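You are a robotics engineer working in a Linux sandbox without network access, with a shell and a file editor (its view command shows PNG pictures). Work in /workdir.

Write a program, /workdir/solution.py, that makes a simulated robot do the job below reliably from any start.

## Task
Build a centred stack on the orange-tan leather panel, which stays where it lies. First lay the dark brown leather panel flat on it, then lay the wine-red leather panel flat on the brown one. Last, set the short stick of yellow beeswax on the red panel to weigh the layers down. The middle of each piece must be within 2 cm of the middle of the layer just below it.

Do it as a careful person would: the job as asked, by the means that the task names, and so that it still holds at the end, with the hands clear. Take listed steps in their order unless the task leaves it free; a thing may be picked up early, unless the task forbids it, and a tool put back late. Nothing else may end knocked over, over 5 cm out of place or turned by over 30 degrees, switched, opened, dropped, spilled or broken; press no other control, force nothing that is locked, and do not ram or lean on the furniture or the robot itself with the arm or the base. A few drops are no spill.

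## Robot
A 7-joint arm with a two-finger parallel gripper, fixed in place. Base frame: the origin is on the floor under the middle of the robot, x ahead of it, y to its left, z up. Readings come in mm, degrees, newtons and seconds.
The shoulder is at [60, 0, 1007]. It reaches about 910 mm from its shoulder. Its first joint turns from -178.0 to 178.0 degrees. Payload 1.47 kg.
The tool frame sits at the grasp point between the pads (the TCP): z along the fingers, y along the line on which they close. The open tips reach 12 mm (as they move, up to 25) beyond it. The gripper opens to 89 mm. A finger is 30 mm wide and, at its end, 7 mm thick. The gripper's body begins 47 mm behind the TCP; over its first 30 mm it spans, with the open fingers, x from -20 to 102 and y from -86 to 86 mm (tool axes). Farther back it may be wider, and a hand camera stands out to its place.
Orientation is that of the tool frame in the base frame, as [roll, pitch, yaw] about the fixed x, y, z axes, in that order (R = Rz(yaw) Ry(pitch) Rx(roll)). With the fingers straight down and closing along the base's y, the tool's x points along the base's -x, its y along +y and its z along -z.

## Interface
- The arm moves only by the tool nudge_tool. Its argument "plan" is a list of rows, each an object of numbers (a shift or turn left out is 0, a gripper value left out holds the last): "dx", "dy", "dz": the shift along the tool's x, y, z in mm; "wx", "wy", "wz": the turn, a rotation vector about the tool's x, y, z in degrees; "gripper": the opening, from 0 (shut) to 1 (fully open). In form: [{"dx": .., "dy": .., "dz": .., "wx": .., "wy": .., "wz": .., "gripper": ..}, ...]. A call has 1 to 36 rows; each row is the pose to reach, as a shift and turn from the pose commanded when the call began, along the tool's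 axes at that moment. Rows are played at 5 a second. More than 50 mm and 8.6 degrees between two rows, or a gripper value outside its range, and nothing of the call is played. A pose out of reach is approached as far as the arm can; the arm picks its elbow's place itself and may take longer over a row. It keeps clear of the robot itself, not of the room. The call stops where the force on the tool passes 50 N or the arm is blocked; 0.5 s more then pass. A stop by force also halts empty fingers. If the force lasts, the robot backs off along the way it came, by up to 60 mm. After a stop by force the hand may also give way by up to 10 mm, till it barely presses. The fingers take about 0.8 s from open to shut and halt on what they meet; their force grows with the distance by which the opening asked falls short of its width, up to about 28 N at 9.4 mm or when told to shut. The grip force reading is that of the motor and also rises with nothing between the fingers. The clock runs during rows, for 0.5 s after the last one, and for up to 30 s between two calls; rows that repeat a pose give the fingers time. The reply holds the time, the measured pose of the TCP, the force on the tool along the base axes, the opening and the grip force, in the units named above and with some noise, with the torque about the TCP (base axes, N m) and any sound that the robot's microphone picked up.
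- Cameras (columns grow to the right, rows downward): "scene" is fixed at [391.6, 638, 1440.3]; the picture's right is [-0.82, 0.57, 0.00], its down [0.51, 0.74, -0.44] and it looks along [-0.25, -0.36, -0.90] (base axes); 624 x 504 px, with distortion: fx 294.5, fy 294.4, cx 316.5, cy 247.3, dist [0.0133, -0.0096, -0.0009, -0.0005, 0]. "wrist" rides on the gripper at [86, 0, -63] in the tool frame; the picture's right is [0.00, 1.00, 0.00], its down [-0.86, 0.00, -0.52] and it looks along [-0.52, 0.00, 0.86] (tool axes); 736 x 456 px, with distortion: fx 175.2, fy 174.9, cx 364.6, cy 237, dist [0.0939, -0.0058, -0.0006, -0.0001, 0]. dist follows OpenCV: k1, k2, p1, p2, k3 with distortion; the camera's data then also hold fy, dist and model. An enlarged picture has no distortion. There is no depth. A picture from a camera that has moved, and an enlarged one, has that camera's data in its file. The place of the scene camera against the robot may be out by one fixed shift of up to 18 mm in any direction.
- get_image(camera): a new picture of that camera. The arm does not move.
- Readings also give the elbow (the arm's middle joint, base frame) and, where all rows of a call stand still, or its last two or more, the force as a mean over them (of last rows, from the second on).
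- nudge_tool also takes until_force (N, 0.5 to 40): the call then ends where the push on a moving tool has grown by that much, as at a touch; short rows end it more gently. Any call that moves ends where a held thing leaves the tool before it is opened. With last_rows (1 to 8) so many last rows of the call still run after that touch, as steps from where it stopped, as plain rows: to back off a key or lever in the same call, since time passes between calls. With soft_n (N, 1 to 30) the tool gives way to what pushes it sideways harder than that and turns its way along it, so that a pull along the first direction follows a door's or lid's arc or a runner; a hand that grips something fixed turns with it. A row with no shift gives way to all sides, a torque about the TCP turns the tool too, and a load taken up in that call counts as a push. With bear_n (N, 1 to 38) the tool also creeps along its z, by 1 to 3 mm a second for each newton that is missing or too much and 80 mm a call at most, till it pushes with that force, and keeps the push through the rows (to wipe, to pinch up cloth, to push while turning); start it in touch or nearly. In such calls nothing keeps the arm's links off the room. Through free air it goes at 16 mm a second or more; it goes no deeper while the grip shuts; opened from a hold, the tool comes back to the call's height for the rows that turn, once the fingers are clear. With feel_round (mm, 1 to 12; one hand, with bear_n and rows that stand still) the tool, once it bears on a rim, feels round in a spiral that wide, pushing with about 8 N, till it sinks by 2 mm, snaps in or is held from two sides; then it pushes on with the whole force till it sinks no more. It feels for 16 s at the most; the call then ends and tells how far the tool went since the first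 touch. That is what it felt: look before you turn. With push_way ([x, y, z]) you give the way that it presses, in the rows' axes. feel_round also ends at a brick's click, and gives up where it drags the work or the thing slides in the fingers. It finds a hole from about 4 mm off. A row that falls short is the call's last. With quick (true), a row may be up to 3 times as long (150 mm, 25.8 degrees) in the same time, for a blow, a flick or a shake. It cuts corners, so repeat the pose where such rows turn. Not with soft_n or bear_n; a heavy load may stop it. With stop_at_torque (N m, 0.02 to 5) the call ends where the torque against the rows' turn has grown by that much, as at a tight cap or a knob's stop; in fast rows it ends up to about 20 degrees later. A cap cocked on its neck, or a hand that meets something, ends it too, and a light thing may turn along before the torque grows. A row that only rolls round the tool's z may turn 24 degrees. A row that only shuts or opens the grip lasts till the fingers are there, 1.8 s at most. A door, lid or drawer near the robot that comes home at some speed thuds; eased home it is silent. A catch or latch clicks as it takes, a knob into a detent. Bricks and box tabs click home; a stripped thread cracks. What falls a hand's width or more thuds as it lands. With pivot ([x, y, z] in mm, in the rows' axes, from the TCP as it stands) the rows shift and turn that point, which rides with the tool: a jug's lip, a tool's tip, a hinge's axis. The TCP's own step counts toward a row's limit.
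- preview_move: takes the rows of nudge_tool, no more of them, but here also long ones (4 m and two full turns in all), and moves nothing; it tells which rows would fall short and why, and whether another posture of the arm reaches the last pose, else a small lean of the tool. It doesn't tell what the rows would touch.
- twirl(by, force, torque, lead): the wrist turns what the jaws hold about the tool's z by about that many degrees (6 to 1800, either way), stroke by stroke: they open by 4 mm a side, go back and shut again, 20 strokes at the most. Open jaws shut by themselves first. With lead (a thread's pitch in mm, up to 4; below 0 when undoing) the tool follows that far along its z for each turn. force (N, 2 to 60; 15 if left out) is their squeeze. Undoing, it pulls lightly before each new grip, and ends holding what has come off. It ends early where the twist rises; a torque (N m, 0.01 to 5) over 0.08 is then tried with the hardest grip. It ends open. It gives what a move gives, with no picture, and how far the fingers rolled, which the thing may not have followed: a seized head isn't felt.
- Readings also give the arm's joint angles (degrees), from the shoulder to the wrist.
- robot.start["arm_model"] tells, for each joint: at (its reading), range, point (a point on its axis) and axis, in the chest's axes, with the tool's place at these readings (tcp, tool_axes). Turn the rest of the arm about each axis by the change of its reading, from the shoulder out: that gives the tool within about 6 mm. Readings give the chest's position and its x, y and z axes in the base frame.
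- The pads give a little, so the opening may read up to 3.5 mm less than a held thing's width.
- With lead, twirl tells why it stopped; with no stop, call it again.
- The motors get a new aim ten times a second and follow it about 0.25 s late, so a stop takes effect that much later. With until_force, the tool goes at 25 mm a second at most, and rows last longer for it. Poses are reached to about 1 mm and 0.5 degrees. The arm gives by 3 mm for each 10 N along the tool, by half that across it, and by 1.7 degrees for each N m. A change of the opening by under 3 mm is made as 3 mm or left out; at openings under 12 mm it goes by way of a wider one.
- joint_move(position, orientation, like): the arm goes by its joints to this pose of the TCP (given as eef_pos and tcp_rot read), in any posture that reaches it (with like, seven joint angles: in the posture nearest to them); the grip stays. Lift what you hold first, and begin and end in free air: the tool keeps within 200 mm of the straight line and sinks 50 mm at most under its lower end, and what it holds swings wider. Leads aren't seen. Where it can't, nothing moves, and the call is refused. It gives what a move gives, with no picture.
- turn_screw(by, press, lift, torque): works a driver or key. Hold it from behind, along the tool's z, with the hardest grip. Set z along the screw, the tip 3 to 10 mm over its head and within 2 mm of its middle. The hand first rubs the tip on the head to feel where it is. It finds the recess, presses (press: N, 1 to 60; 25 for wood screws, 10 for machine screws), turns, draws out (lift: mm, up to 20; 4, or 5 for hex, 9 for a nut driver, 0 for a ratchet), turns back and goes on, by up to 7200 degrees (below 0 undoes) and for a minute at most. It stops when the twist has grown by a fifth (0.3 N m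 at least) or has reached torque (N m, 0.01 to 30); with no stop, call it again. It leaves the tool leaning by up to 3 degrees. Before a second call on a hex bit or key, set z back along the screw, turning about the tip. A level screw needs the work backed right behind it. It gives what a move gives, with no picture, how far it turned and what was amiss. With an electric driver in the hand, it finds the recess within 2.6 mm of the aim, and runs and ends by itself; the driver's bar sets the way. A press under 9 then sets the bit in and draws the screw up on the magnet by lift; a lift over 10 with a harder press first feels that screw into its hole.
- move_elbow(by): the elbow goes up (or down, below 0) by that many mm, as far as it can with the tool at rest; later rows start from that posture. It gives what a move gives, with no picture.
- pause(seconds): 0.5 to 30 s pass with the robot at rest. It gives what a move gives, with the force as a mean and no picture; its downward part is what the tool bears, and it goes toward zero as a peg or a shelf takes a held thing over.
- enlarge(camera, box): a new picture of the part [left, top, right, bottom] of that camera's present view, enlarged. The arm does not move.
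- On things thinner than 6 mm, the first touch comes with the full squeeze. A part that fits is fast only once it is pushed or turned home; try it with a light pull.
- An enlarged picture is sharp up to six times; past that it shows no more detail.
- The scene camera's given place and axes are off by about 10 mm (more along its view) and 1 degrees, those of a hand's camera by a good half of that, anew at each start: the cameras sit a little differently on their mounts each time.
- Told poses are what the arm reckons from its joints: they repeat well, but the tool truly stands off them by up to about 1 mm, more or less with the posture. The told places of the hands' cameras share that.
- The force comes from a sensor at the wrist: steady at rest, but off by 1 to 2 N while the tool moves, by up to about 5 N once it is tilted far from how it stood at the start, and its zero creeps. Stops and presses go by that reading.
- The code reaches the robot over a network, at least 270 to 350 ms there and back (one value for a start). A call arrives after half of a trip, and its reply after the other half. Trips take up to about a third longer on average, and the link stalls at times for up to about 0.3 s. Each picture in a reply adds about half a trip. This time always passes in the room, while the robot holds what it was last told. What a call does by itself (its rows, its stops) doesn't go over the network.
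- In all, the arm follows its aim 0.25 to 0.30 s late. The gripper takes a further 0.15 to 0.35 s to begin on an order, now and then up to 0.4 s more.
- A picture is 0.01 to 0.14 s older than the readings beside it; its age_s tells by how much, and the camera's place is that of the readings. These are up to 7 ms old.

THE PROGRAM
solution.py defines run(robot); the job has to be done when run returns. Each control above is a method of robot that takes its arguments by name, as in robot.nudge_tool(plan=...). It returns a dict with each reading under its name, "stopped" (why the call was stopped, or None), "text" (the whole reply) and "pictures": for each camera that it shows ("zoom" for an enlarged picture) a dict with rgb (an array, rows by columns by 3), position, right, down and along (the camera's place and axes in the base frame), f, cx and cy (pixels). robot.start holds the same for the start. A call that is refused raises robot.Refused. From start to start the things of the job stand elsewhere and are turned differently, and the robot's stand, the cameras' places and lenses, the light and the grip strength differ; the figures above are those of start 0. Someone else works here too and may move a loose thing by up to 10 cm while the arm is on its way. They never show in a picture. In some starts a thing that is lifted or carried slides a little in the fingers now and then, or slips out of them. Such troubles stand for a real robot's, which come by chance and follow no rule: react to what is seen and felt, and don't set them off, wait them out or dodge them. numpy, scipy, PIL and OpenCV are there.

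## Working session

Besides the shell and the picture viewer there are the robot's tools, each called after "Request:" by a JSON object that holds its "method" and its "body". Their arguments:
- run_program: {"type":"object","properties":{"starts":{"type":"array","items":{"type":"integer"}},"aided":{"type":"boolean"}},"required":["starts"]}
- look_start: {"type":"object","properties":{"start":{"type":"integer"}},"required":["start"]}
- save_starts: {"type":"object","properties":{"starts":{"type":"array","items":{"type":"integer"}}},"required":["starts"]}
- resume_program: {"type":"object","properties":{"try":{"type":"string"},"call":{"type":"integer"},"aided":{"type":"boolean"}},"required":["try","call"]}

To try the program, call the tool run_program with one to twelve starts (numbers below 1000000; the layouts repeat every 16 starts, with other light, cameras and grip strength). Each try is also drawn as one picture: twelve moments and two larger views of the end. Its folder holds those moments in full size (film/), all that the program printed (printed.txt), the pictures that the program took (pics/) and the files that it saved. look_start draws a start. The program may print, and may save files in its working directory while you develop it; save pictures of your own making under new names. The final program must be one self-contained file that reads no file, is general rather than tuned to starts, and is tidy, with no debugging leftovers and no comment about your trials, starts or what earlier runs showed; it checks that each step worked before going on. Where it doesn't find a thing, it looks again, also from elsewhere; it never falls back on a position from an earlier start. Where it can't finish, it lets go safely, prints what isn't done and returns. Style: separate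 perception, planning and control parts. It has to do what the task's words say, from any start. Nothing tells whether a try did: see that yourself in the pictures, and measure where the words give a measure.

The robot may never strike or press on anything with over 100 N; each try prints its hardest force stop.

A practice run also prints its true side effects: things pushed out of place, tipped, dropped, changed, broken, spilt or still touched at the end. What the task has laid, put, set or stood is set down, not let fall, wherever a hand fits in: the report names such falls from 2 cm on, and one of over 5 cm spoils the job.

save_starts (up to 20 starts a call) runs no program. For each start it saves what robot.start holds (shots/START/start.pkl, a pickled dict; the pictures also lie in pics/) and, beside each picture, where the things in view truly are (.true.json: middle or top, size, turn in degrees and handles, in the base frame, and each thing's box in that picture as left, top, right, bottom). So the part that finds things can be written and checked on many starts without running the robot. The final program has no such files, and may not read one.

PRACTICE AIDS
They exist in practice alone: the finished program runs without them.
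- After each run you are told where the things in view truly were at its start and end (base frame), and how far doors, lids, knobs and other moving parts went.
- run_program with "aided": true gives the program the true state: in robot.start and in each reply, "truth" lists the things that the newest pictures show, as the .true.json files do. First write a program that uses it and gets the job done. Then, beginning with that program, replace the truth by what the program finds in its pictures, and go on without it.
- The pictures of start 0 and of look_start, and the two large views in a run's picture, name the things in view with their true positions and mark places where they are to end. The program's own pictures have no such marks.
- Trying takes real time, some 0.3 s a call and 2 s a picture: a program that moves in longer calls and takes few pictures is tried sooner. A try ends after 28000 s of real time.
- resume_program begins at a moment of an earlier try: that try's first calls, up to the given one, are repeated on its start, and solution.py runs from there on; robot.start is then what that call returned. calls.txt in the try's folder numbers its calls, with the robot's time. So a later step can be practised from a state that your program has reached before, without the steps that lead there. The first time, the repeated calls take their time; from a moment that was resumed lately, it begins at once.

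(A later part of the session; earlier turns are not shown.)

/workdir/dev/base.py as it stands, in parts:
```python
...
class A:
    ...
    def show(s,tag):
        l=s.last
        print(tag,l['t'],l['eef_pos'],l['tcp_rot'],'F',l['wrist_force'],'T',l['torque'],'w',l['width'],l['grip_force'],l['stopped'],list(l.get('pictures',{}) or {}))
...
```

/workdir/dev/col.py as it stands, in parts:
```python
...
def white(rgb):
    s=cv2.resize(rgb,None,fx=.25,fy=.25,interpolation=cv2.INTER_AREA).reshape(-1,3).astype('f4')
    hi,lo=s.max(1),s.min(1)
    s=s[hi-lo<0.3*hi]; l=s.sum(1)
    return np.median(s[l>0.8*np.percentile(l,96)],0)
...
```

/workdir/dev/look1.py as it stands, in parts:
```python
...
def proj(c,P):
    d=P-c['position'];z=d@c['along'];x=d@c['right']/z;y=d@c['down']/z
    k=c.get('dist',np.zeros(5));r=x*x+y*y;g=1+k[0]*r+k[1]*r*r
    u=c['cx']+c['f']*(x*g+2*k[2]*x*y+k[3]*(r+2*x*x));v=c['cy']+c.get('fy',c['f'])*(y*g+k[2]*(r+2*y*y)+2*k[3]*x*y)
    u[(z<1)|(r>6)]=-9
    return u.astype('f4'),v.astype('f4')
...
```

```bash
mkdir -p /workdir/src; cd /workdir/src; cat > 0_head.py <<'EOF'
"""Stack the brown and the red leather panel on the orange one and weigh them down with the wax.

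Perception finds the pieces by colour and outline in the hand camera's pictures, calibrates that
camera on them and maps the clutter. Planning picks a grip, a lean of the hand and a low route that
are within reach and clear of the clutter. Control plays the moves and stops them by touch.
Lengths are in mm and angles in degrees, in the base frame unless said otherwise.
"""
import itertools
from dataclasses import dataclass, replace

import cv2
import numpy as np
from scipy.optimize import least_squares
from scipy.spatial.transform import Rotation

# ======================================================================================
# The things, the hand and their geometry
# ======================================================================================

UP = np.array([0.0, 0.0, 1.0])
USUAL_TABLE_HEIGHT = 760.0   # for the first looks only; the table is then felt for
FULL_OPENING = 89.0


@dataclass(frozen=True)
class Kind:
    """A piece's size and its colour against the white cloth (hue in degrees, red at 0)."""
    name: str
    length: float
    width: float
    height: float
    hue: tuple
    saturation: float
    brightness: tuple

    @property
    def flat(self):
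        return self.height < 6


ORANGE = Kind("orange panel", 130, 66, 3, (20.5, 34), 0.56, (0.22, 1.3))
BROWN = Kind("brown panel", 130, 66, 3, (7.5, 21), 0.38, (0.06, 0.62))
RED = Kind("red panel", 130, 66, 3, (-11, 7.5), 0.45, (0.08, 0.68))
WAX = Kind("beeswax", 60, 40, 20, (36, 68), 0.14, (0.35, 2.0))
LAYERS = (ORANGE, BROWN, RED, WAX)


def wrap(angle, period=360.0):
    return (angle + period / 2) % period - period / 2


def heading(yaw):
    return np.array([np.cos(np.radians(yaw)), np.sin(np.radians(yaw)), 0.0])


def gap(a, b):
    """Level distance between two points."""
    return float(np.hypot(a[0] - b[0], a[1] - b[1]))


@dataclass(frozen=True, eq=False)
class Piece:
    """A piece lying level: the middle of its underside and the direction of its length."""
    kind: Kind
    base: np.ndarray
    yaw: float

    def points(self, along, across, up=0.0):
        along, across, up = (np.asarray(v, float)[..., None] for v in (along, across, up))
        return self.base + along * heading(self.yaw) + across * heading(self.yaw + 90) + up * UP

    def corners(self, margin=0.0):
        a, b = self.kind.length / 2 + margin, self.kind.width / 2 + margin
        return self.points(*np.array(list(itertools.product((-a, a), (-b, b), (0, self.kind.height)))).T)

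    def grid(self, step, margin=0.0, up=0.0):
        a, b = self.kind.length / 2 + margin, self.kind.width / 2 + margin
        along, across = np.meshgrid(np.linspace(-a, a, int(2 * a / step) + 2),
                                    np.linspace(-b, b, int(2 * b / step) + 2))
        return self.points(along.ravel(), across.ravel(), up)

    def outside_by(self, points):
        """How far the points lie outside the outline, seen from above (below 0: inside)."""
        offset = points - self.base
        return np.maximum(np.abs(offset @ heading(self.yaw)) - self.kind.length / 2,
                          np.abs(offset @ heading(self.yaw + 90)) - self.kind.width / 2)

    def at_height(self, z):
        return replace(self, base=np.array([self.base[0], self.base[1], z]))

    @property
    def top(self):
        return self.base[2] + self.kind.height


def tip_reach(opening):
    """How far the finger tips stand beyond the TCP; they swing forward as they close."""
    return np.sqrt(55.0 ** 2 - (opening / 2 - 8.5) ** 2) - 29.6


@dataclass(frozen=True, eq=False)
class Pose:
    """A pose of the TCP. The fingers point down, close on a level line and lean towards yaw."""
    position: np.ndarray
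    yaw: float
    lean: float

    @property
    def axes(self):
        ahead, side = heading(self.yaw), heading(self.yaw - 90)
        c, s = np.cos(np.radians(self.lean)), np.sin(np.radians(self.lean))
        return np.column_stack([c * ahead + s * UP, side, s * ahead - c * UP])

    def tips(self, opening):
        """The point midway between the lowest spots of the two finger tips."""
        corner = -13.0 * np.clip(self.lean / 6, -1, 1)
        return self.position + self.axes @ [corner, 0.0, tip_reach(opening)]

    def shifted(self, shift):
        return replace(self, position=self.position + shift)

    @staticmethod
    def with_tips_at(point, yaw, lean, opening):
        return Pose(point - Pose(np.zeros(3), yaw, lean).tips(opening), yaw, lean)


def hand_parts(opening):
    """Corner points, in the tool frame, of convex parts that cover the fingers and the palm."""
    inner, end = opening / 2, tip_reach(opening)
    finger = [(inner, end), (inner + 7, end), (inner + 14, end - 8), (inner + 14, end - 44), (inner, end - 44)]
    links = [(inner, end - 40), (inner + 18, end - 42), (inner + 46, end - 75), (12, -62)]
    parts = [[(x, side * y, z) for x in (-16, 16) for y, z in outline]
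             for outline in (finger, links) for side in (-1, 1)]
    parts.append(list(itertools.product((-22, 22), (-52, 52), (-44, -80))))
    return [np.array(part, float) for part in parts]


EOF
cat > 1_perception.py <<'EOF'
# ======================================================================================
# Perception
# ======================================================================================

def ramp(values, at, width):
    return np.clip((values - at) / width + 0.5, 0, 1)


def cloth_colour(rgb):
    """The colour of the white table cloth: the brightest large, nearly grey area."""
    pixels = cv2.resize(rgb, None, fx=0.25, fy=0.25, interpolation=cv2.INTER_AREA).reshape(-1, 3)
    greyish = pixels[np.ptp(pixels, axis=1) < 0.3 * pixels.max(axis=1)]
    if len(greyish) < 50:
        greyish = pixels
    light = greyish.sum(axis=1)
    return np.maximum(np.median(greyish[light >= 0.8 * np.percentile(light, 96)], axis=0), 1.0)


class View:
    """One white-balanced picture with its camera and, for the hand camera, the hand in it."""

    def __init__(self, picture, hand=None, opening=None, mount=np.zeros(6)):
        rgb = cv2.GaussianBlur(picture["rgb"].astype(np.float32), (0, 0), 0.7)
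        hsv = cv2.cvtColor((rgb / cloth_colour(rgb)).astype(np.float32), cv2.COLOR_RGB2HSV)
        self.hue, self.saturation, self.brightness = wrap(hsv[..., 0]), hsv[..., 1], hsv[..., 2]
        self.lens = np.array([[picture["f"], 0, picture["cx"]],
                              [0, picture.get("fy", picture["f"]), picture["cy"]], [0, 0, 1.0]])
        self.distortion = np.array(picture.get("dist", np.zeros(5)), float)
        self.told_origin = np.array(picture["position"], float)
        self.told_axes = np.column_stack([picture[key] for key in ("right", "down", "along")])
        self.hand, self.opening = hand, opening
        self.set_mount(mount)

    def camera(self, mount):
        """The camera's origin and axes when it sits off its told place by mount (shift, turn)."""
        turn = Rotation.from_rotvec(mount[3:], degrees=True).as_matrix()
        return self.told_origin + self.told_axes @ mount[:3], self.told_axes @ turn

    def set_mount(self, mount):
        self.origin, self.axes = self.camera(mount)
        parts = [] if self.hand is None else hand_parts(self.opening)
        hand = self.silhouette([self.hand.position + part @ self.hand.axes.T for part in parts])
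        self.open_sight = 1 - cv2.dilate(hand, np.ones((9, 9), np.uint8))

    def project(self, points):
        local = ((points - self.origin) @ self.axes).astype(np.float32)
        depth = np.maximum(local[..., 2], 1e-3)
        x, y = np.clip(local[..., 0] / depth, -2.5, 2.5), np.clip(local[..., 1] / depth, -2.5, 2.5)
        k1, k2, p1, p2, _ = self.distortion.astype(np.float32)
        r2 = x * x + y * y
        bulge = 1 + np.minimum(r2, 5) * (k1 + k2 * np.minimum(r2, 5))
        u = self.lens[0, 2] + self.lens[0, 0] * (x * bulge + 2 * p1 * x * y + p2 * (r2 + 2 * x * x))
        v = self.lens[1, 2] + self.lens[1, 1] * (y * bulge + 2 * p2 * x * y + p1 * (r2 + 2 * y * y))
        return u.astype(np.float32), v.astype(np.float32)

    def sample(self, points, *images):
        """The images' values where the points (rows by columns by 3) show; 0 outside the picture."""
        u, v = self.project(points)
        return [cv2.remap(image.astype(np.float32), u, v, cv2.INTER_LINEAR) for image in images]

    def silhouette(self, bodies):
        """Mask of the pixels that the convex bodies, each given by its corners, cover."""
        mask = np.zeros(self.hue.shape, np.uint8)
        for corners in bodies:
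            corners = corners[(corners - self.origin) @ self.axes[:, 2] > 5]
            if len(corners) >= 3:
                outline = cv2.convexHull(np.column_stack(self.project(corners)))
                cv2.fillConvexPoly(mask, np.round(outline).astype(np.int32), 1)
        return mask

    def sight(self, in_front):
        """Mask of the pixels that neither the hand nor the given pieces cover."""
        return self.open_sight * (1 - self.silhouette([piece.corners(2.5) for piece in in_front]))

    def hue_match(self, kind):
        return ramp(self.hue, kind.hue[0], 3) * ramp(-self.hue, -kind.hue[1], 3)

    def match(self, kind):
        """How well each pixel has the kind's colour, from 0 to 1."""
        match = (self.hue_match(kind) * ramp(self.saturation, kind.saturation, 0.1)
                 * ramp(self.brightness, kind.brightness[0], 0.05)
                 * ramp(-self.brightness, -kind.brightness[1], 0.1))
        return match if kind.flat else self.fill_glare(match)

    def fill_glare(self, match):
        """Adds the bright pixels within the convex outline of each patch: wax glares white."""
        hulls = np.zeros(match.shape, np.uint8)
        patches, _ = cv2.findContours((match > 0.5).astype(np.uint8), cv2.RETR_EXTERNAL, cv2.CHAIN_APPROX_SIMPLE)
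        for patch in patches:
            cv2.fillConvexPoly(hulls, cv2.convexHull(patch), 1)
        return np.maximum(match, hulls * (self.brightness > 0.9))

    def bare(self):
        """Mask of the pixels that show the cloth."""
        return (self.saturation < 0.18) & (self.brightness > 0.5)

    def wooden(self):
        """Mask of the pixels with the colour of the wooden tools, which are what stands tall."""
        wood = (self.hue > 14) & (self.hue < 42) & (self.saturation > 0.22) & (self.brightness > 0.1)
        return cv2.morphologyEx(wood.astype(np.uint8), cv2.MORPH_CLOSE, np.ones((5, 5), np.uint8))


def level_grid(centre, radius, step, z):
    """Points of a level square grid; rows go with y and columns with x."""
    ticks = np.arange(-radius, radius + step / 2, step)
    x, y = np.meshgrid(centre[0] + ticks, centre[1] + ticks)
    return np.dstack([x, y, np.full_like(x, z)])


@dataclass(eq=False)
class Sighting:
    """A piece as fitted in one view."""
    piece: Piece
    view: View
    shown: float        # the share of its outline's area that shows its colour
    contradicted: float  # the share that is in sight but shows another colour
    edges: np.ndarray   # measured points on its edges
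    sides: np.ndarray   # the side (0 to 3) of each of these

    @property
    def score(self):
        return self.shown - self.contradicted

    @property
    def pinned(self):
        """Whether edges of both directions were seen, so that the whole pose is measured."""
        return min(np.sum(self.sides % 2 == 0), np.sum(self.sides % 2 == 1)) >= 4


def edge_errors(piece, points, sides):
    """How far the points lie outside the sides that they belong to (side 0 faces along yaw)."""
    normals = np.radians(piece.yaw + 90.0 * sides)
    offset = points - piece.base
    half = np.where(sides % 2 == 0, piece.kind.length, piece.kind.width) / 2
    return offset[:, 0] * np.cos(normals) + offset[:, 1] * np.sin(normals) - half


def best_outline(view, kind, evidence, near, z):
    """The pose near a point whose silhouette covers the most evidence for the kind."""
    step, size = (2.0, 40) if kind.flat else (1.0, 62)
    level = z + kind.height / 2
    grid = level_grid(near, (2 * size + 4) * step, step, level)
    flat_evidence, = view.sample(grid, evidence)
    best = (-np.inf, None)
    for yaw in range(0, 180, 4):
        corners = Piece(kind, np.array([near[0], near[1], z]), yaw).corners()
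        if kind.flat:
            corners[:, 2] = level
        rays = corners - view.origin
        shadow = view.origin + rays * (level - view.origin[2]) / rays[:, 2:]
        outline = cv2.convexHull(((shadow[:, :2] - near[:2]) / step + size).astype(np.float32))
        stencil = np.zeros((2 * size + 1, 2 * size + 1), np.float32)
        cv2.fillConvexPoly(stencil, np.round(outline * 16).astype(np.int32), 1.0, shift=4)
        _, score, _, (column, row) = cv2.minMaxLoc(cv2.matchTemplate(flat_evidence, stencil, cv2.TM_CCORR))
        if score > best[0]:
            x, y, _ = grid[row + size, column + size]
            best = (score, Piece(kind, np.array([x, y, z]), float(yaw)))
    return best[1]


def measure_edges(view, piece, tint, sight, depth):
    """Points where the piece's tint ends, sought up to depth to either side of its outline."""
    kind, points, sides = piece.kind, [], []
    across = np.arange(-depth - 2, depth + 2.01, 0.25)
    for side in range(4):
        normal, tangent = heading(piece.yaw + 90 * side), heading(piece.yaw + 90 * side + 90)
        out, span = (kind.length, kind.width) if side % 2 == 0 else (kind.width, kind.length)
        middle = piece.base + normal * out / 2
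        if kind.flat or (view.origin - middle) @ normal < 0:
            middle = middle + UP * kind.height
        inset = 9 if kind.flat else 5
        stations = middle + np.arange(inset - span / 2, span / 2 - inset + 0.1, 2.0)[:, None] * tangent
        profiles, seen = view.sample(stations[:, None] + across[:, None] * normal, tint, sight)
        for station, profile, clear in zip(stations, profiles, seen.min(axis=1) > 0.99):
            inside = profile[:8].mean() if kind.flat else profile.max()
            above = np.flatnonzero(profile > inside / 2)
            if clear and inside > 0.03 and above[-1] < len(across) - 5:
                last = above[-1]
                share = (profile[last] - inside / 2) / (profile[last] - profile[last + 1])
                points.append(station + (across[last] + 0.25 * share) * normal)
                sides.append(side)
    return np.array(points).reshape(-1, 3), np.array(sides, int)


def fit_edges(piece, points, sides):
    """The piece shifted and turned onto the edge points; blur may move all edges alike."""
    def posed(x):
        return replace(piece, base=piece.base + [x[0], x[1], 0], yaw=piece.yaw + x[2])

    def errors(x):
        return np.concatenate([edge_errors(posed(x), points, sides) - x[3], x * [0.05, 0.05, 0.05, 0.5]])

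    return posed(least_squares(errors, np.zeros(4), loss="soft_l1", f_scale=0.5).x)


def find(view, kind, z, around, radius, in_front=()):
    """The best sighting of a kind lying at height z within radius of a point, or None."""
    sight, match = view.sight(in_front), view.match(kind)
    evidence = (2 * match - 1) * sight
    tint = view.hue_match(kind) * view.saturation * view.brightness
    if not kind.flat:
        tint = np.minimum(tint, 0.4)
    grid = level_grid(around, radius, 3.0, z + kind.height)
    coloured = cv2.morphologyEx((view.sample(grid, evidence)[0] > 0).astype(np.uint8), cv2.MORPH_OPEN,
                                np.ones((2, 2), np.uint8))
    _, _, stats, middles = cv2.connectedComponentsWithStats(coloured)
    areas = stats[1:, cv2.CC_STAT_AREA] * 9.0 / (kind.length * kind.width)
    patches = [i for i in np.argsort(-areas) if 0.04 < areas[i] < 3.5][:4]
    sightings = []
    for patch in patches:
        column, row = np.round(middles[patch + 1]).astype(int)
        piece = best_outline(view, kind, evidence, grid[row, column], z)
        for depth in (6.0, 3.0):
            points, sides = measure_edges(view, piece, tint, sight, depth)
            piece = fit_edges(piece, points, sides)
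        inside, = view.sample(piece.grid(2.0, -2.0, kind.height)[None], evidence)
        if spill(view, piece, evidence) < 0.3:
            sightings.append(Sighting(piece, view, np.mean(inside > 0.01), np.mean(inside < -0.01), points, sides))
    sightings = [s for s in sightings if s.shown > 0.04 and s.contradicted < 0.3 * s.shown]
    return max(sightings, key=lambda s: s.score, default=None)


def spill(view, piece, evidence):
    """The share of a band round the piece's silhouette that has its colour too."""
    band = view.silhouette([piece.corners(14)]) > view.silhouette([piece.corners(5)])
    return float(np.mean(evidence[band] > 0)) if band.any() else 1.0


def calibrate(sightings):
    """How the hand camera sits off its told place, from panels that several views show."""
    groups = []
    for sighting in sightings:
        same = [g for g in groups if g[0].piece.kind == sighting.piece.kind
                and gap(g[0].piece.base, sighting.piece.base) < 22]
        if same:
            same[0].append(sighting)
        else:
            groups.append([sighting])

    def errors(x):
        found = [x[:7] / [12, 12, 12, 1.2, 1.2, 1.2, 2]]
        for group, (dx, dy, turn) in zip(groups, x[7:].reshape(-1, 3)):
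            first = group[0].piece
            for s in group:
                origin, axes = s.view.camera(x[:6])
                rays = (s.edges - s.view.origin) @ s.view.axes @ axes.T
                points = origin + rays * (s.piece.top - origin[2]) / rays[:, 2:]
                yaw = s.piece.yaw + wrap(first.yaw + turn - s.piece.yaw, 180)
                posed = Piece(first.kind, first.base + [dx, dy, 0], yaw)
                found.append(edge_errors(posed, points, s.sides) - x[6])
        return np.concatenate(found)

    x = np.zeros(7 + 3 * len(groups))
    for loss in ("soft_l1", "cauchy"):
        x = least_squares(errors, x, loss=loss, f_scale=0.7, x_scale="jac").x
    return x[:6], float(np.median(np.abs(errors(x))))


class Clutter:
    """Heights over the table of all that is not a piece, carved from views from several sides."""
    RADIUS, STEP = 400.0, 2.0
    LOW = 8.0   # the height given to whatever is neither bare cloth nor a tall tool

    def __init__(self, views, pieces, centre, table):
        self.corner = centre[:2] - self.RADIUS
        self.table = table
        grid = level_grid(centre, self.RADIUS, self.STEP, table)
        covers = [view.silhouette([piece.corners(3.0) for piece in pieces]) for view in views]
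        bare = [view.sample(grid, np.maximum(view.bare(), cover) * view.open_sight)[0] > 0.5
                for view, cover in zip(views, covers)]
        self.heights = np.where(np.any(bare, axis=0), 0.0, self.LOW).astype(np.float32)
        tall = np.zeros_like(self.heights)
        woods = [view.wooden() * (1 - cover) for view, cover in zip(views, covers)]
        for height in np.arange(12.0, 90.0, 6.0):
            votes, vetoes = np.zeros_like(tall), np.zeros_like(tall)
            for view, wood in zip(views, woods):
                is_wood, seen = view.sample(grid + UP * height, wood, view.open_sight)
                votes += (seen > 0.5) & (is_wood > 0.3)
                vetoes += (seen > 0.5) & (is_wood <= 0.3)
            solid = ((votes >= 2) & (vetoes == 0)).astype(np.uint8)
            tall[cv2.morphologyEx(solid, cv2.MORPH_OPEN, np.ones((3, 3), np.uint8)) > 0] = height + 4
        count, labels = cv2.connectedComponents((tall > 0).astype(np.uint8))
        self.tools = []
        for label in range(1, count):
            cells = labels == label
            self.heights[cells] = tall[cells].max()
            rim = cv2.convexHull(grid[cells][:, :2].astype(np.float32))[:, 0]
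            self.tools.append(np.array([[x, y, table + z] for x, y in rim for z in (0, tall[cells].max())]))
        self.grown = {}

    def height(self, points, margin=0.0):
        """The greatest height over the table within margin of each point."""
        if margin not in self.grown:
            size = 2 * int(round(margin / self.STEP)) + 1
            self.grown[margin] = cv2.dilate(self.heights, cv2.getStructuringElement(cv2.MORPH_ELLIPSE, (size, size)))
        cells = np.round((points[..., :2] - self.corner) / self.STEP).astype(int)
        cells = np.clip(cells, 0, len(self.heights) - 1)
        return self.grown[margin][cells[..., 1], cells[..., 0]]


EOF
cd ..; cat > dev/t1.py <<'EOF'
import pickle,sys,time
exec(open('src/0_head.py').read()+open('src/1_perception.py').read())
def mk(v,m=np.zeros(6)):
    R=v['R']; return View(v['pic'],Pose(v['p'],np.degrees(np.arctan2(R[1,0],R[0,0])),np.degrees(np.arcsin(R[2,0]))),v['w'],m)
def truth(v):
    pan=[t for t in v['truth'] if 'panel' in t['name']]; T={}
    if len(pan)>=3 and abs(pan[2]['yaw']+137)>.5 and pan[2]['yaw']!=178:
        for k,t in zip((BROWN,ORANGE,RED),pan): T[k]=Piece(k,np.array([*t['centre'][:2],t['foot_top_z'][0]]),t['yaw']+90)
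    for t in v['truth']:
        if 'wax' in t['name']: T[WAX]=Piece(WAX,np.array([*t['centre'][:2],t['foot_top_z'][0]]),t['yaw'])
    return T
def err(p,t): 
    d=p.base-t.base; return '%5.1f %5.1f %5.1f'%(d@heading(t.yaw),d@heading(t.yaw+90),wrap(p.yaw-t.yaw,180))
if __name__=='__main__':
  ims=[]
  for s in [4,9,15,13,7,2]:
    V=pickle.load(open(f'runs/007_start{s}/views.pkl','rb'))
    T=truth(V[4]); cen=np.mean([p.base for p in T.values()],0)
    t0=time.time(); views=[mk(v) for v in V[:4]]; m=np.zeros(6)
    for it in range(2):
        S=[x for v in views for k in LAYERS[:3] if (x:=find(v,k,760,cen,400)) and x.score>0.5]
        m,r=calibrate(S)
        for v in views: v.set_mount(m)
    print(s,len(S),m.round(2),round(r,2),round(time.time()-t0,1))
    for k in LAYERS:
        print('  ',k.name[:5],' | '.join((err(x.piece,T[k])+' %.2f'%x.score) if (x:=find(v,k,760,cen,400)) else '-' for v in views+[mk(V[4],m)]))
    t0=time.time(); C=Clutter(views,list(T.values()),cen,760.); print('  map',round(time.time()-t0,1),[(t[:,:2].mean(0).round(),t[:,2].max()-760) for t in C.tools])
    ims.append(cv2.applyColorMap(np.clip(np.sqrt(C.heights/70)*255,0,255).astype('u1'),cv2.COLORMAP_JET)[::-1])
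    pickle.dump(m,open(f'dev/m{s}.pkl','wb'))
  cv2.imwrite('pics/a.png',np.vstack([np.hstack(ims[:3]),np.hstack(ims[3:])]))
EOF
python3 dev/t1.py
```

```text
4 12 [ 9.11 -4.95  6.53  0.42  0.1  -0.21] 0.2 2.5
   orang   0.6  -0.3   0.1 0.85 |   0.9  -0.6   0.0 0.91 |   1.0  -0.3  -0.0 0.93 |   0.8   0.0  -0.2 0.94 |   0.9   0.1  -0.1 0.66
   brown  -0.8  -0.4   0.2 0.99 |  -1.1  -0.3   0.1 0.98 |  -1.4  -0.5   0.1 0.94 |  -0.9  -0.5   0.1 0.99 |  -1.0  -0.3   0.4 0.99
   red p  -0.4   0.6   0.1 0.91 |  -0.7   0.8  -0.1 0.87 |  -0.0   0.6   0.0 0.95 |  -0.6   0.8  -0.1 0.94 | -
   beesw   0.0   3.3   0.2 0.86 | - |   0.7   0.3  -0.4 1.00 |   1.6  -0.4   1.0 0.99 | -48.7   0.2  -3.8 0.12
  map 0.6 [(array([-106.,  240.]), np.float64(28.0)), (array([219., 240.]), np.float64(76.0)), (array([241., 244.]), np.float64(46.0)), (array([254., 241.]), np.float64(40.0)), (array([256., 252.]), np.float64(46.0)), (array([239., 257.]), np.float64(40.0)), (array([293., 264.]), np.float64(22.0)), (array([260., 263.]), np.float64(52.0)), (array([245., 266.]), np.float64(58.0)), (array([592., 306.]), np.float64(52.0)), (array([262., 273.]), np.float64(58.0)), (array([246., 279.]), np.float64(52.0)), (array([274., 279.]), np.float64(16.0)), (array([294., 281.]), np.float64(28.0)), (array([264., 285.]), np.float64(64.0)), (array([248., 289.]), np.float64(58.0)), (array([266., 295.]), np.float64(70.0)), (array([280., 295.]), np.float64(28.0)), (array([253., 298.]), np.float64(76.0)), (array([275., 355.]), np.float64(88.0)), (array([268., 307.]), np.float64(76.0)), (array([-42., 372.]), np.float64(16.0)), (array([-13., 377.]), np.float64(16.0)), (array([-39., 381.]), np.float64(22.0)), (array([-30., 381.]), np.float64(22.0)), (array([-11., 408.]), np.float64(40.0)), (array([203., 411.]), np.float64(64.0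)), (array([  6., 429.]), np.float64(52.0)), (array([566., 562.]), np.float64(82.0)), (array([615., 567.]), np.float64(40.0)), (array([557., 567.]), np.float64(88.0))]
9 12 [-1.42 -6.17 -1.2   0.07  0.22 -0.32] 0.33 2.4
   orang   0.2  -0.5   0.2 0.75 |   0.7  -0.1   0.4 0.88 |   1.2   0.1   0.5 0.71 |   0.8  -0.2   0.3 0.89 | -31.1 -31.1 -89.2 0.11
   brown  -0.2  -1.3   0.1 0.99 |  -0.6  -2.2   0.4 0.52 |  -1.9  -2.1  -0.1 0.86 |  -0.7  -1.2   0.3 0.92 |   0.6   0.4   0.1 0.99
   red p  -0.1   0.0  -0.0 0.84 |   0.0  -0.0   0.0 0.88 |  -0.2   0.0  -0.0 0.88 |  -0.2  -0.3   0.2 0.84 |   1.0   1.0  -0.2 0.95
   beesw   0.8   0.3  -0.3 1.00 |   2.2   1.0  -0.5 1.00 |   5.8   1.8   1.1 0.72 |   1.4   0.2   0.5 1.00 |  -2.9  -1.3  -0.2 0.94
  map 0.6 [(array([233., 270.]), np.float64(70.0)), (array([562., 328.]), np.float64(52.0)), (array([233., 292.]), np.float64(76.0)), (array([247., 296.]), np.float64(28.0)), (array([242., 395.]), np.float64(88.0)), (array([  1., 422.]), np.float64(16.0)), (array([-33., 472.]), np.float64(88.0)), (array([139., 478.]), np.float64(64.0)), (array([ -8., 533.]), np.float64(28.0)), (array([-34., 562.]), np.float64(28.0)), (array([-58., 586.]), np.float64(16.0)), (array([583., 595.]), np.float64(40.0)), (array([544., 598.]), np.float64(82.0)), (array([-66., 596.]), np.float64(16.0)), (array([560., 600.]), np.float64(76.0)), (array([528., 600.]), np.float64(88.0)), (array([-81., 622.]), np.float64(40.0)), (array([-45., 783.]), np.float64(88.0))]
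15 11 [-10.4    2.55 -19.61   0.03   0.12  -0.14] 0.31 2.4
   orang   0.4   0.2   0.2 0.87 |  -0.3   0.8   0.4 0.99 |  -0.7   0.7   0.5 0.92 |  -0.8   0.3   0.5 0.98 |   1.2   0.4   0.4 0.75
   brown  -0.2   0.1  -0.1 0.94 |  -0.5   0.7   0.0 0.96 |  -0.8   0.6  -0.0 0.92 |  -0.6   0.1   0.1 0.96 |   1.2   0.1  -0.0 0.99
   red p   1.5   0.5   0.2 0.15 |   0.6  -1.6  -0.9 0.85 |   0.8  -1.8  -1.0 0.92 |   0.8  -0.8  -0.0 0.80 | -
   beesw  -1.7  -2.7   0.2 1.00 | - |  -4.4   0.5   2.4 0.99 |  -2.8  -0.3   0.5 1.00 |  -3.0  -3.8   0.2 0.95
  map 0.6 [(array([-256.,  374.]), np.float64(34.0)), (array([534., 383.]), np.float64(52.0)), (array([-249.,  406.]), np.float64(88.0)), (array([240., 436.]), np.float64(70.0)), (array([148., 517.]), np.float64(64.0)), (array([  6., 727.]), np.float64(58.0)), (array([-34., 811.]), np.float64(76.0)), (array([  4., 792.]), np.float64(64.0)), (array([ 62., 892.]), np.float64(88.0)), (array([123., 826.]), np.float64(88.0)), (array([150., 801.]), np.float64(82.0)), (array([100., 846.]), np.float64(64.0)), (array([115., 883.]), np.float64(52.0)), (array([120., 870.]), np.float64(58.0)), (array([128., 892.]), np.float64(40.0)), (array([ 48., 950.]), np.float64(16.0))]
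13 11 [ 1.66  1.3   1.48 -0.48  0.3   0.65] 0.23 2.2
   orang   0.6  -0.7  -0.3 0.37 |  -0.2  -0.6  -0.3 0.93 |  -0.0  -0.3  -0.3 0.92 |   0.7  -0.1  -0.3 0.89 |   0.3  -0.7  -0.2 0.97
   brown  -1.0  -0.1   0.3 0.94 |  -0.4  -0.1   0.1 0.92 |  -0.6  -0.1   0.2 0.94 |  -0.6  -0.2   0.0 0.94 |  -0.2   0.0   0.1 0.98
   red p  -0.2   0.2  -0.1 0.91 |  -0.0   0.1   0.1 0.89 |  -0.1   0.3   0.1 0.94 |  -0.1   0.1  -0.1 0.94 |  -0.2   0.2   0.1 0.94
   beesw   0.1  -0.6   0.7 1.00 | - |  -0.8   0.4   2.7 1.00 |  -0.3  -0.7   1.1 1.00 |   1.8  -1.5   1.0 0.89
  map 0.6 [(array([508.,   6.]), np.float64(46.0)), (array([698.,  68.]), np.float64(16.0)), (array([700., 104.]), np.float64(16.0)), (array([702., 166.]), np.float64(16.0)), (array([344., 231.]), np.float64(82.0)), (array([ 96., 318.]), np.float64(16.0)), (array([335., 361.]), np.float64(52.0)), (array([266., 442.]), np.float64(88.0)), (array([ 67., 413.]), np.float64(46.0)), (array([ 54., 424.]), np.float64(22.0)), (array([423., 634.]), np.float64(88.0)), (array([444., 568.]), np.float64(82.0)), (array([482., 574.]), np.float64(64.0)), (array([ 70., 604.]), np.float64(34.0)), (array([ 56., 616.]), np.float64(22.0)), (array([608., 676.]), np.float64(46.0))]
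7 12 [-1.7   6.48  8.54  0.13 -0.03  0.06] 0.36 2.3
   orang   0.1  -0.1  -0.4 0.77 |  -0.2  -0.3  -0.5 0.88 |   0.4  -0.3  -0.6 0.87 |   0.3   0.1  -0.7 0.82 |  -0.7  -0.7  -0.5 0.64
   brown   0.0  -0.6  -0.5 0.79 |   0.2  -0.6  -0.6 0.82 |  -0.3  -0.5  -0.2 0.80 |  -0.1  -0.9  -0.3 0.81 |   0.6  -0.2  -0.4 0.96
   red p  -0.2  -1.5  -0.5 0.66 |  -0.1  -1.7  -0.2 0.66 |   0.0  -1.4  -0.1 0.92 |   0.4  -0.9  -0.2 0.78 |   1.2  -2.1  -0.2 0.38
   beesw  -2.3   0.4   0.1 1.00 |  -3.3   1.7   0.4 0.79 |  -4.2   2.8   0.6 0.98 |  -2.0   2.2   0.1 0.99 |  -2.6   0.0   0.0 0.99
  map 0.6 [(array([595., 298.]), np.float64(46.0)), (array([269., 360.]), np.float64(88.0)), (array([172., 444.]), np.float64(58.0)), (array([  9., 504.]), np.float64(16.0)), (array([593., 532.]), np.float64(88.0)), (array([ 25., 510.]), np.float64(28.0)), (array([ -7., 533.]), np.float64(40.0)), (array([-47., 578.]), np.float64(16.0)), (array([-33., 601.]), np.float64(34.0)), (array([-41., 618.]), np.float64(52.0)), (array([ -3., 623.]), np.float64(70.0)), (array([-23., 622.]), np.float64(64.0)), (array([-81., 630.]), np.float64(34.0)), (array([-57., 630.]), np.float64(64.0)), (array([-61., 668.]), np.float64(28.0)), (array([  7., 674.]), np.float64(88.0)), (array([ 62., 683.]), np.float64(88.0)), (array([ 25., 699.]), np.float64(88.0)), (array([ 40., 692.]), np.float64(70.0)), (array([ 49., 690.]), np.float64(76.0)), (array([-84., 696.]), np.float64(16.0)), (array([  7., 700.]), np.float64(76.0)), (array([ 77., 716.]), np.float64(16.0)), (array([-51., 728.]), np.float64(16.0)), (array([ 28., 801.]), np.float64(88.0)), (array([-33., 736.]), np.float64(22.0)), (array([-43., 738.]), np.float64(16.0)), (array([-17., 748.]), np.float64(28.0)), (array([-88., 798.]), np.float64(16.0))]
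2 12 [ 2.62 -4.32 -5.   -0.12  0.33  0.33] 0.23 2.5
   orang  -0.0  -0.7  -0.2 0.99 |  -0.0  -0.7  -0.3 0.98 |   0.7  -0.8  -0.1 0.68 |   0.3  -0.6  -0.1 0.97 |  -1.4  -1.6  -0.1 0.87
   brown   0.7   0.5   0.1 0.92 |   0.3   0.6   0.1 0.89 |   0.3   0.7   0.1 0.90 |   0.4   0.7   0.1 0.92 |   1.0   1.4   0.2 0.99
   red p   1.4   1.1   0.3 0.89 |   0.4   1.3   0.0 0.96 |   0.1   0.9   0.1 0.75 |   0.9   1.3   0.3 0.99 | -29.7 -28.5 -89.9 0.12
   beesw   2.8   1.3   0.5 0.93 | -208.6 414.5 -11.0 0.54 |   3.5  -1.9   1.3 0.88 |   1.1  -1.8   0.8 0.91 |   0.7  -1.9  -0.5 0.88
  map 0.6 [(array([253., 211.]), np.float64(64.0)), (array([562., 261.]), np.float64(46.0)), (array([233., 235.]), np.float64(52.0)), (array([237., 245.]), np.float64(58.0)), (array([239., 255.]), np.float64(64.0)), (array([258., 257.]), np.float64(70.0)), (array([219., 339.]), np.float64(88.0)), (array([125., 420.]), np.float64(58.0)), (array([563., 542.]), np.float64(88.0))]
```

View /workdir/pics/a.png

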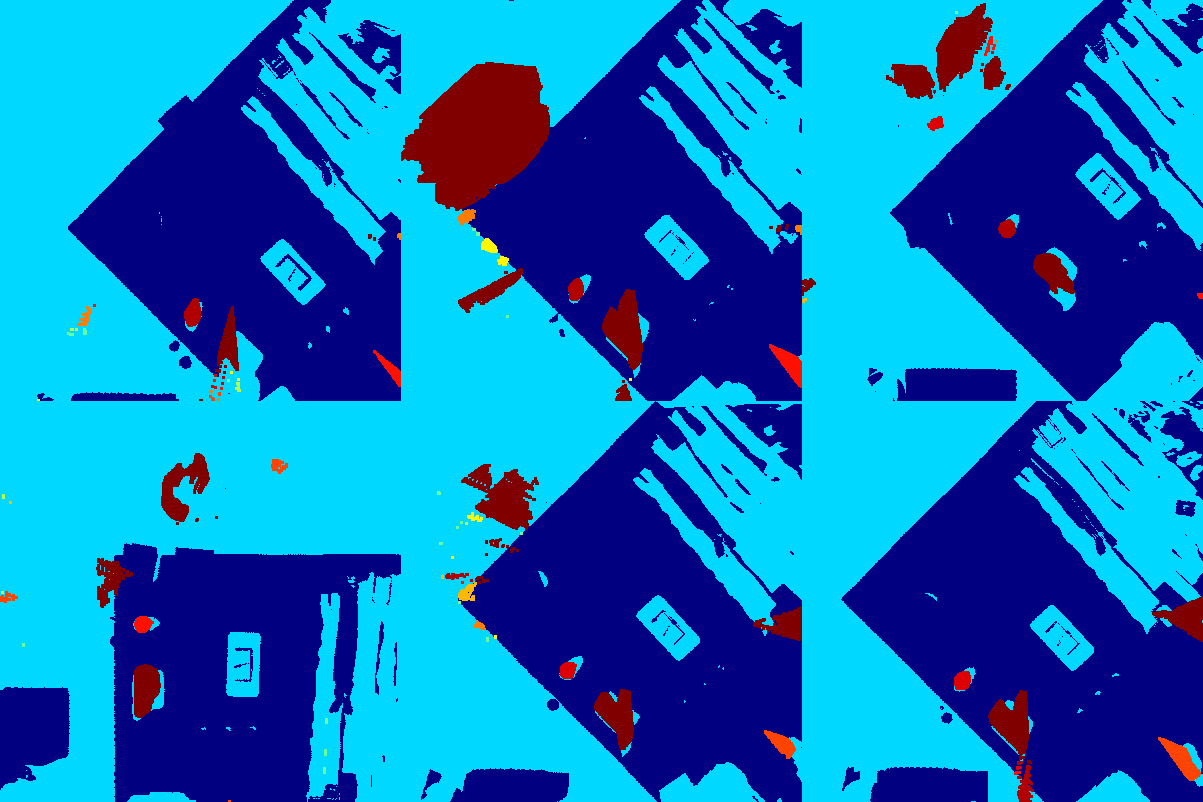

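```bash
cd /workdir; cat > dev/t2.py <<'EOF'
exec(open('dev/t1.py').read().split("if __name__")[0])
tiles=[]
for s in [4,9,15,13,7,2]:
    V=pickle.load(open(f'runs/007_start{s}/views.pkl','rb')); m=pickle.load(open(f'dev/m{s}.pkl','rb'))
    for v in V:
        T=truth(v)
        if WAX not in T: continue
        w=mk(v,m); t=T[WAX]
        x=find(w,WAX,t.base[2],t.base,170)
        e=None if x is None else gap(x.piece.base,t.base)
        if 'wax' in v['tag']: print(s,v['tag'],x and (err(x.piece,t),round(x.score,2)))
        if (e is None or e>5) and ('wax' in v['tag'] or v['tag']=='survey'):
            u,vv=w.project(t.corners(25)); a,b,c,d=int(max(0,u.min())),int(min(735,u.max())),int(max(0,vv.min())),int(min(455,vv.max()))
            if b-a<5 or d-c<5: continue
            im=v['pic']['rgb'][:,:,::-1].copy(); mm=np.dstack([w.match(WAX)*255,w.open_sight*90,w.match(WAX)*255]).astype('u1')
            tl=np.vstack([cv2.resize(i[c:d,a:b],(200,170)) for i in (im,mm)]); cv2.putText(tl,f"{s} {v['tag']}",(2,14),0,.5,(0,255,0)); tiles.append(tl)
while len(tiles)%6: tiles.append(tiles[0]*0)
cv2.imwrite('pics/a.png',np.vstack([np.hstack(tiles[i:i+6]) for i in range(0,len(tiles),6)]))
EOF
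python3 dev/t2.py
```

```text
4 hover wax ('  3.9  -0.5  -0.9', np.float64(0.93))
4 low wax ('  1.3  -0.7   1.4', np.float64(0.85))
4 lifted wax ('  7.7 -12.4 -89.7', np.float64(0.49))
4 before wax None
4 over wax None
4 after wax (' -0.2  -1.0   0.4', np.float64(0.98))
9 hover wax ('  0.1   3.4   1.2', np.float64(0.98))
9 low wax (' -0.1   2.3  -0.8', np.float64(0.99))
9 lifted wax ('  2.6   3.9   0.1', np.float64(0.79))
9 before wax (' -2.0   4.1  -0.4', np.float64(0.8))
9 over wax ('  1.5   3.1   0.7', np.float64(0.88))
9 after wax (' -0.4   5.1   1.2', np.float64(0.9))
15 hover wax (' -0.0  -4.0  -0.2', np.float64(0.99))
15 low wax ('  2.4  -5.5  -0.3', np.float64(0.82))
15 lifted wax (' 10.1  -7.5   0.8', np.float64(0.59))
15 before wax (' -1.0  -6.5   0.9', np.float64(0.7))
15 over wax (' -0.4  -1.8   0.4', np.float64(0.86))
15 after wax (' -0.1  -3.7   0.3', np.float64(0.89))
13 hover wax ('  2.1   0.4  -0.4', np.float64(0.93))
13 low wax ('  0.4   0.2   0.7', np.float64(0.72))
13 lifted wax None
13 before wax ('  1.7 -15.6 -89.1', np.float64(0.15))
13 hover wax (' -2.6  -0.7  -0.4', np.float64(0.96))
13 low wax ('  1.0  -0.7  -0.6', np.float64(0.86))
13 lifted wax ('  5.7  16.9 -86.9', np.float64(0.44))
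13 before wax (' -3.3  17.3  82.8', np.float64(0.34))
13 over wax (' -5.2 -16.7 -84.0', np.float64(0.41))
13 after wax (' -1.6  -0.4   0.7', np.float64(0.98))
7 hover wax (' -0.9  -2.9  -1.2', np.float64(0.99))
7 low wax (' -0.7  -4.3  -0.7', np.float64(1.0))
7 lifted wax (' -2.8  -3.3   0.8', np.float64(0.98))
7 hover wax (' -0.1  -3.0  -0.1', np.float64(0.99))
7 low wax ('  0.4  -2.4  -0.5', np.float64(0.94))
7 lifted wax ('  0.3  -3.3  -0.6', np.float64(0.73))
7 before wax ('  0.9  -4.7  -0.4', np.float64(0.81))
7 over wax (' -3.3  -3.7  -0.9', np.float64(0.67))
7 after wax ('  0.7  -2.0  -0.4', np.float64(0.99))
```

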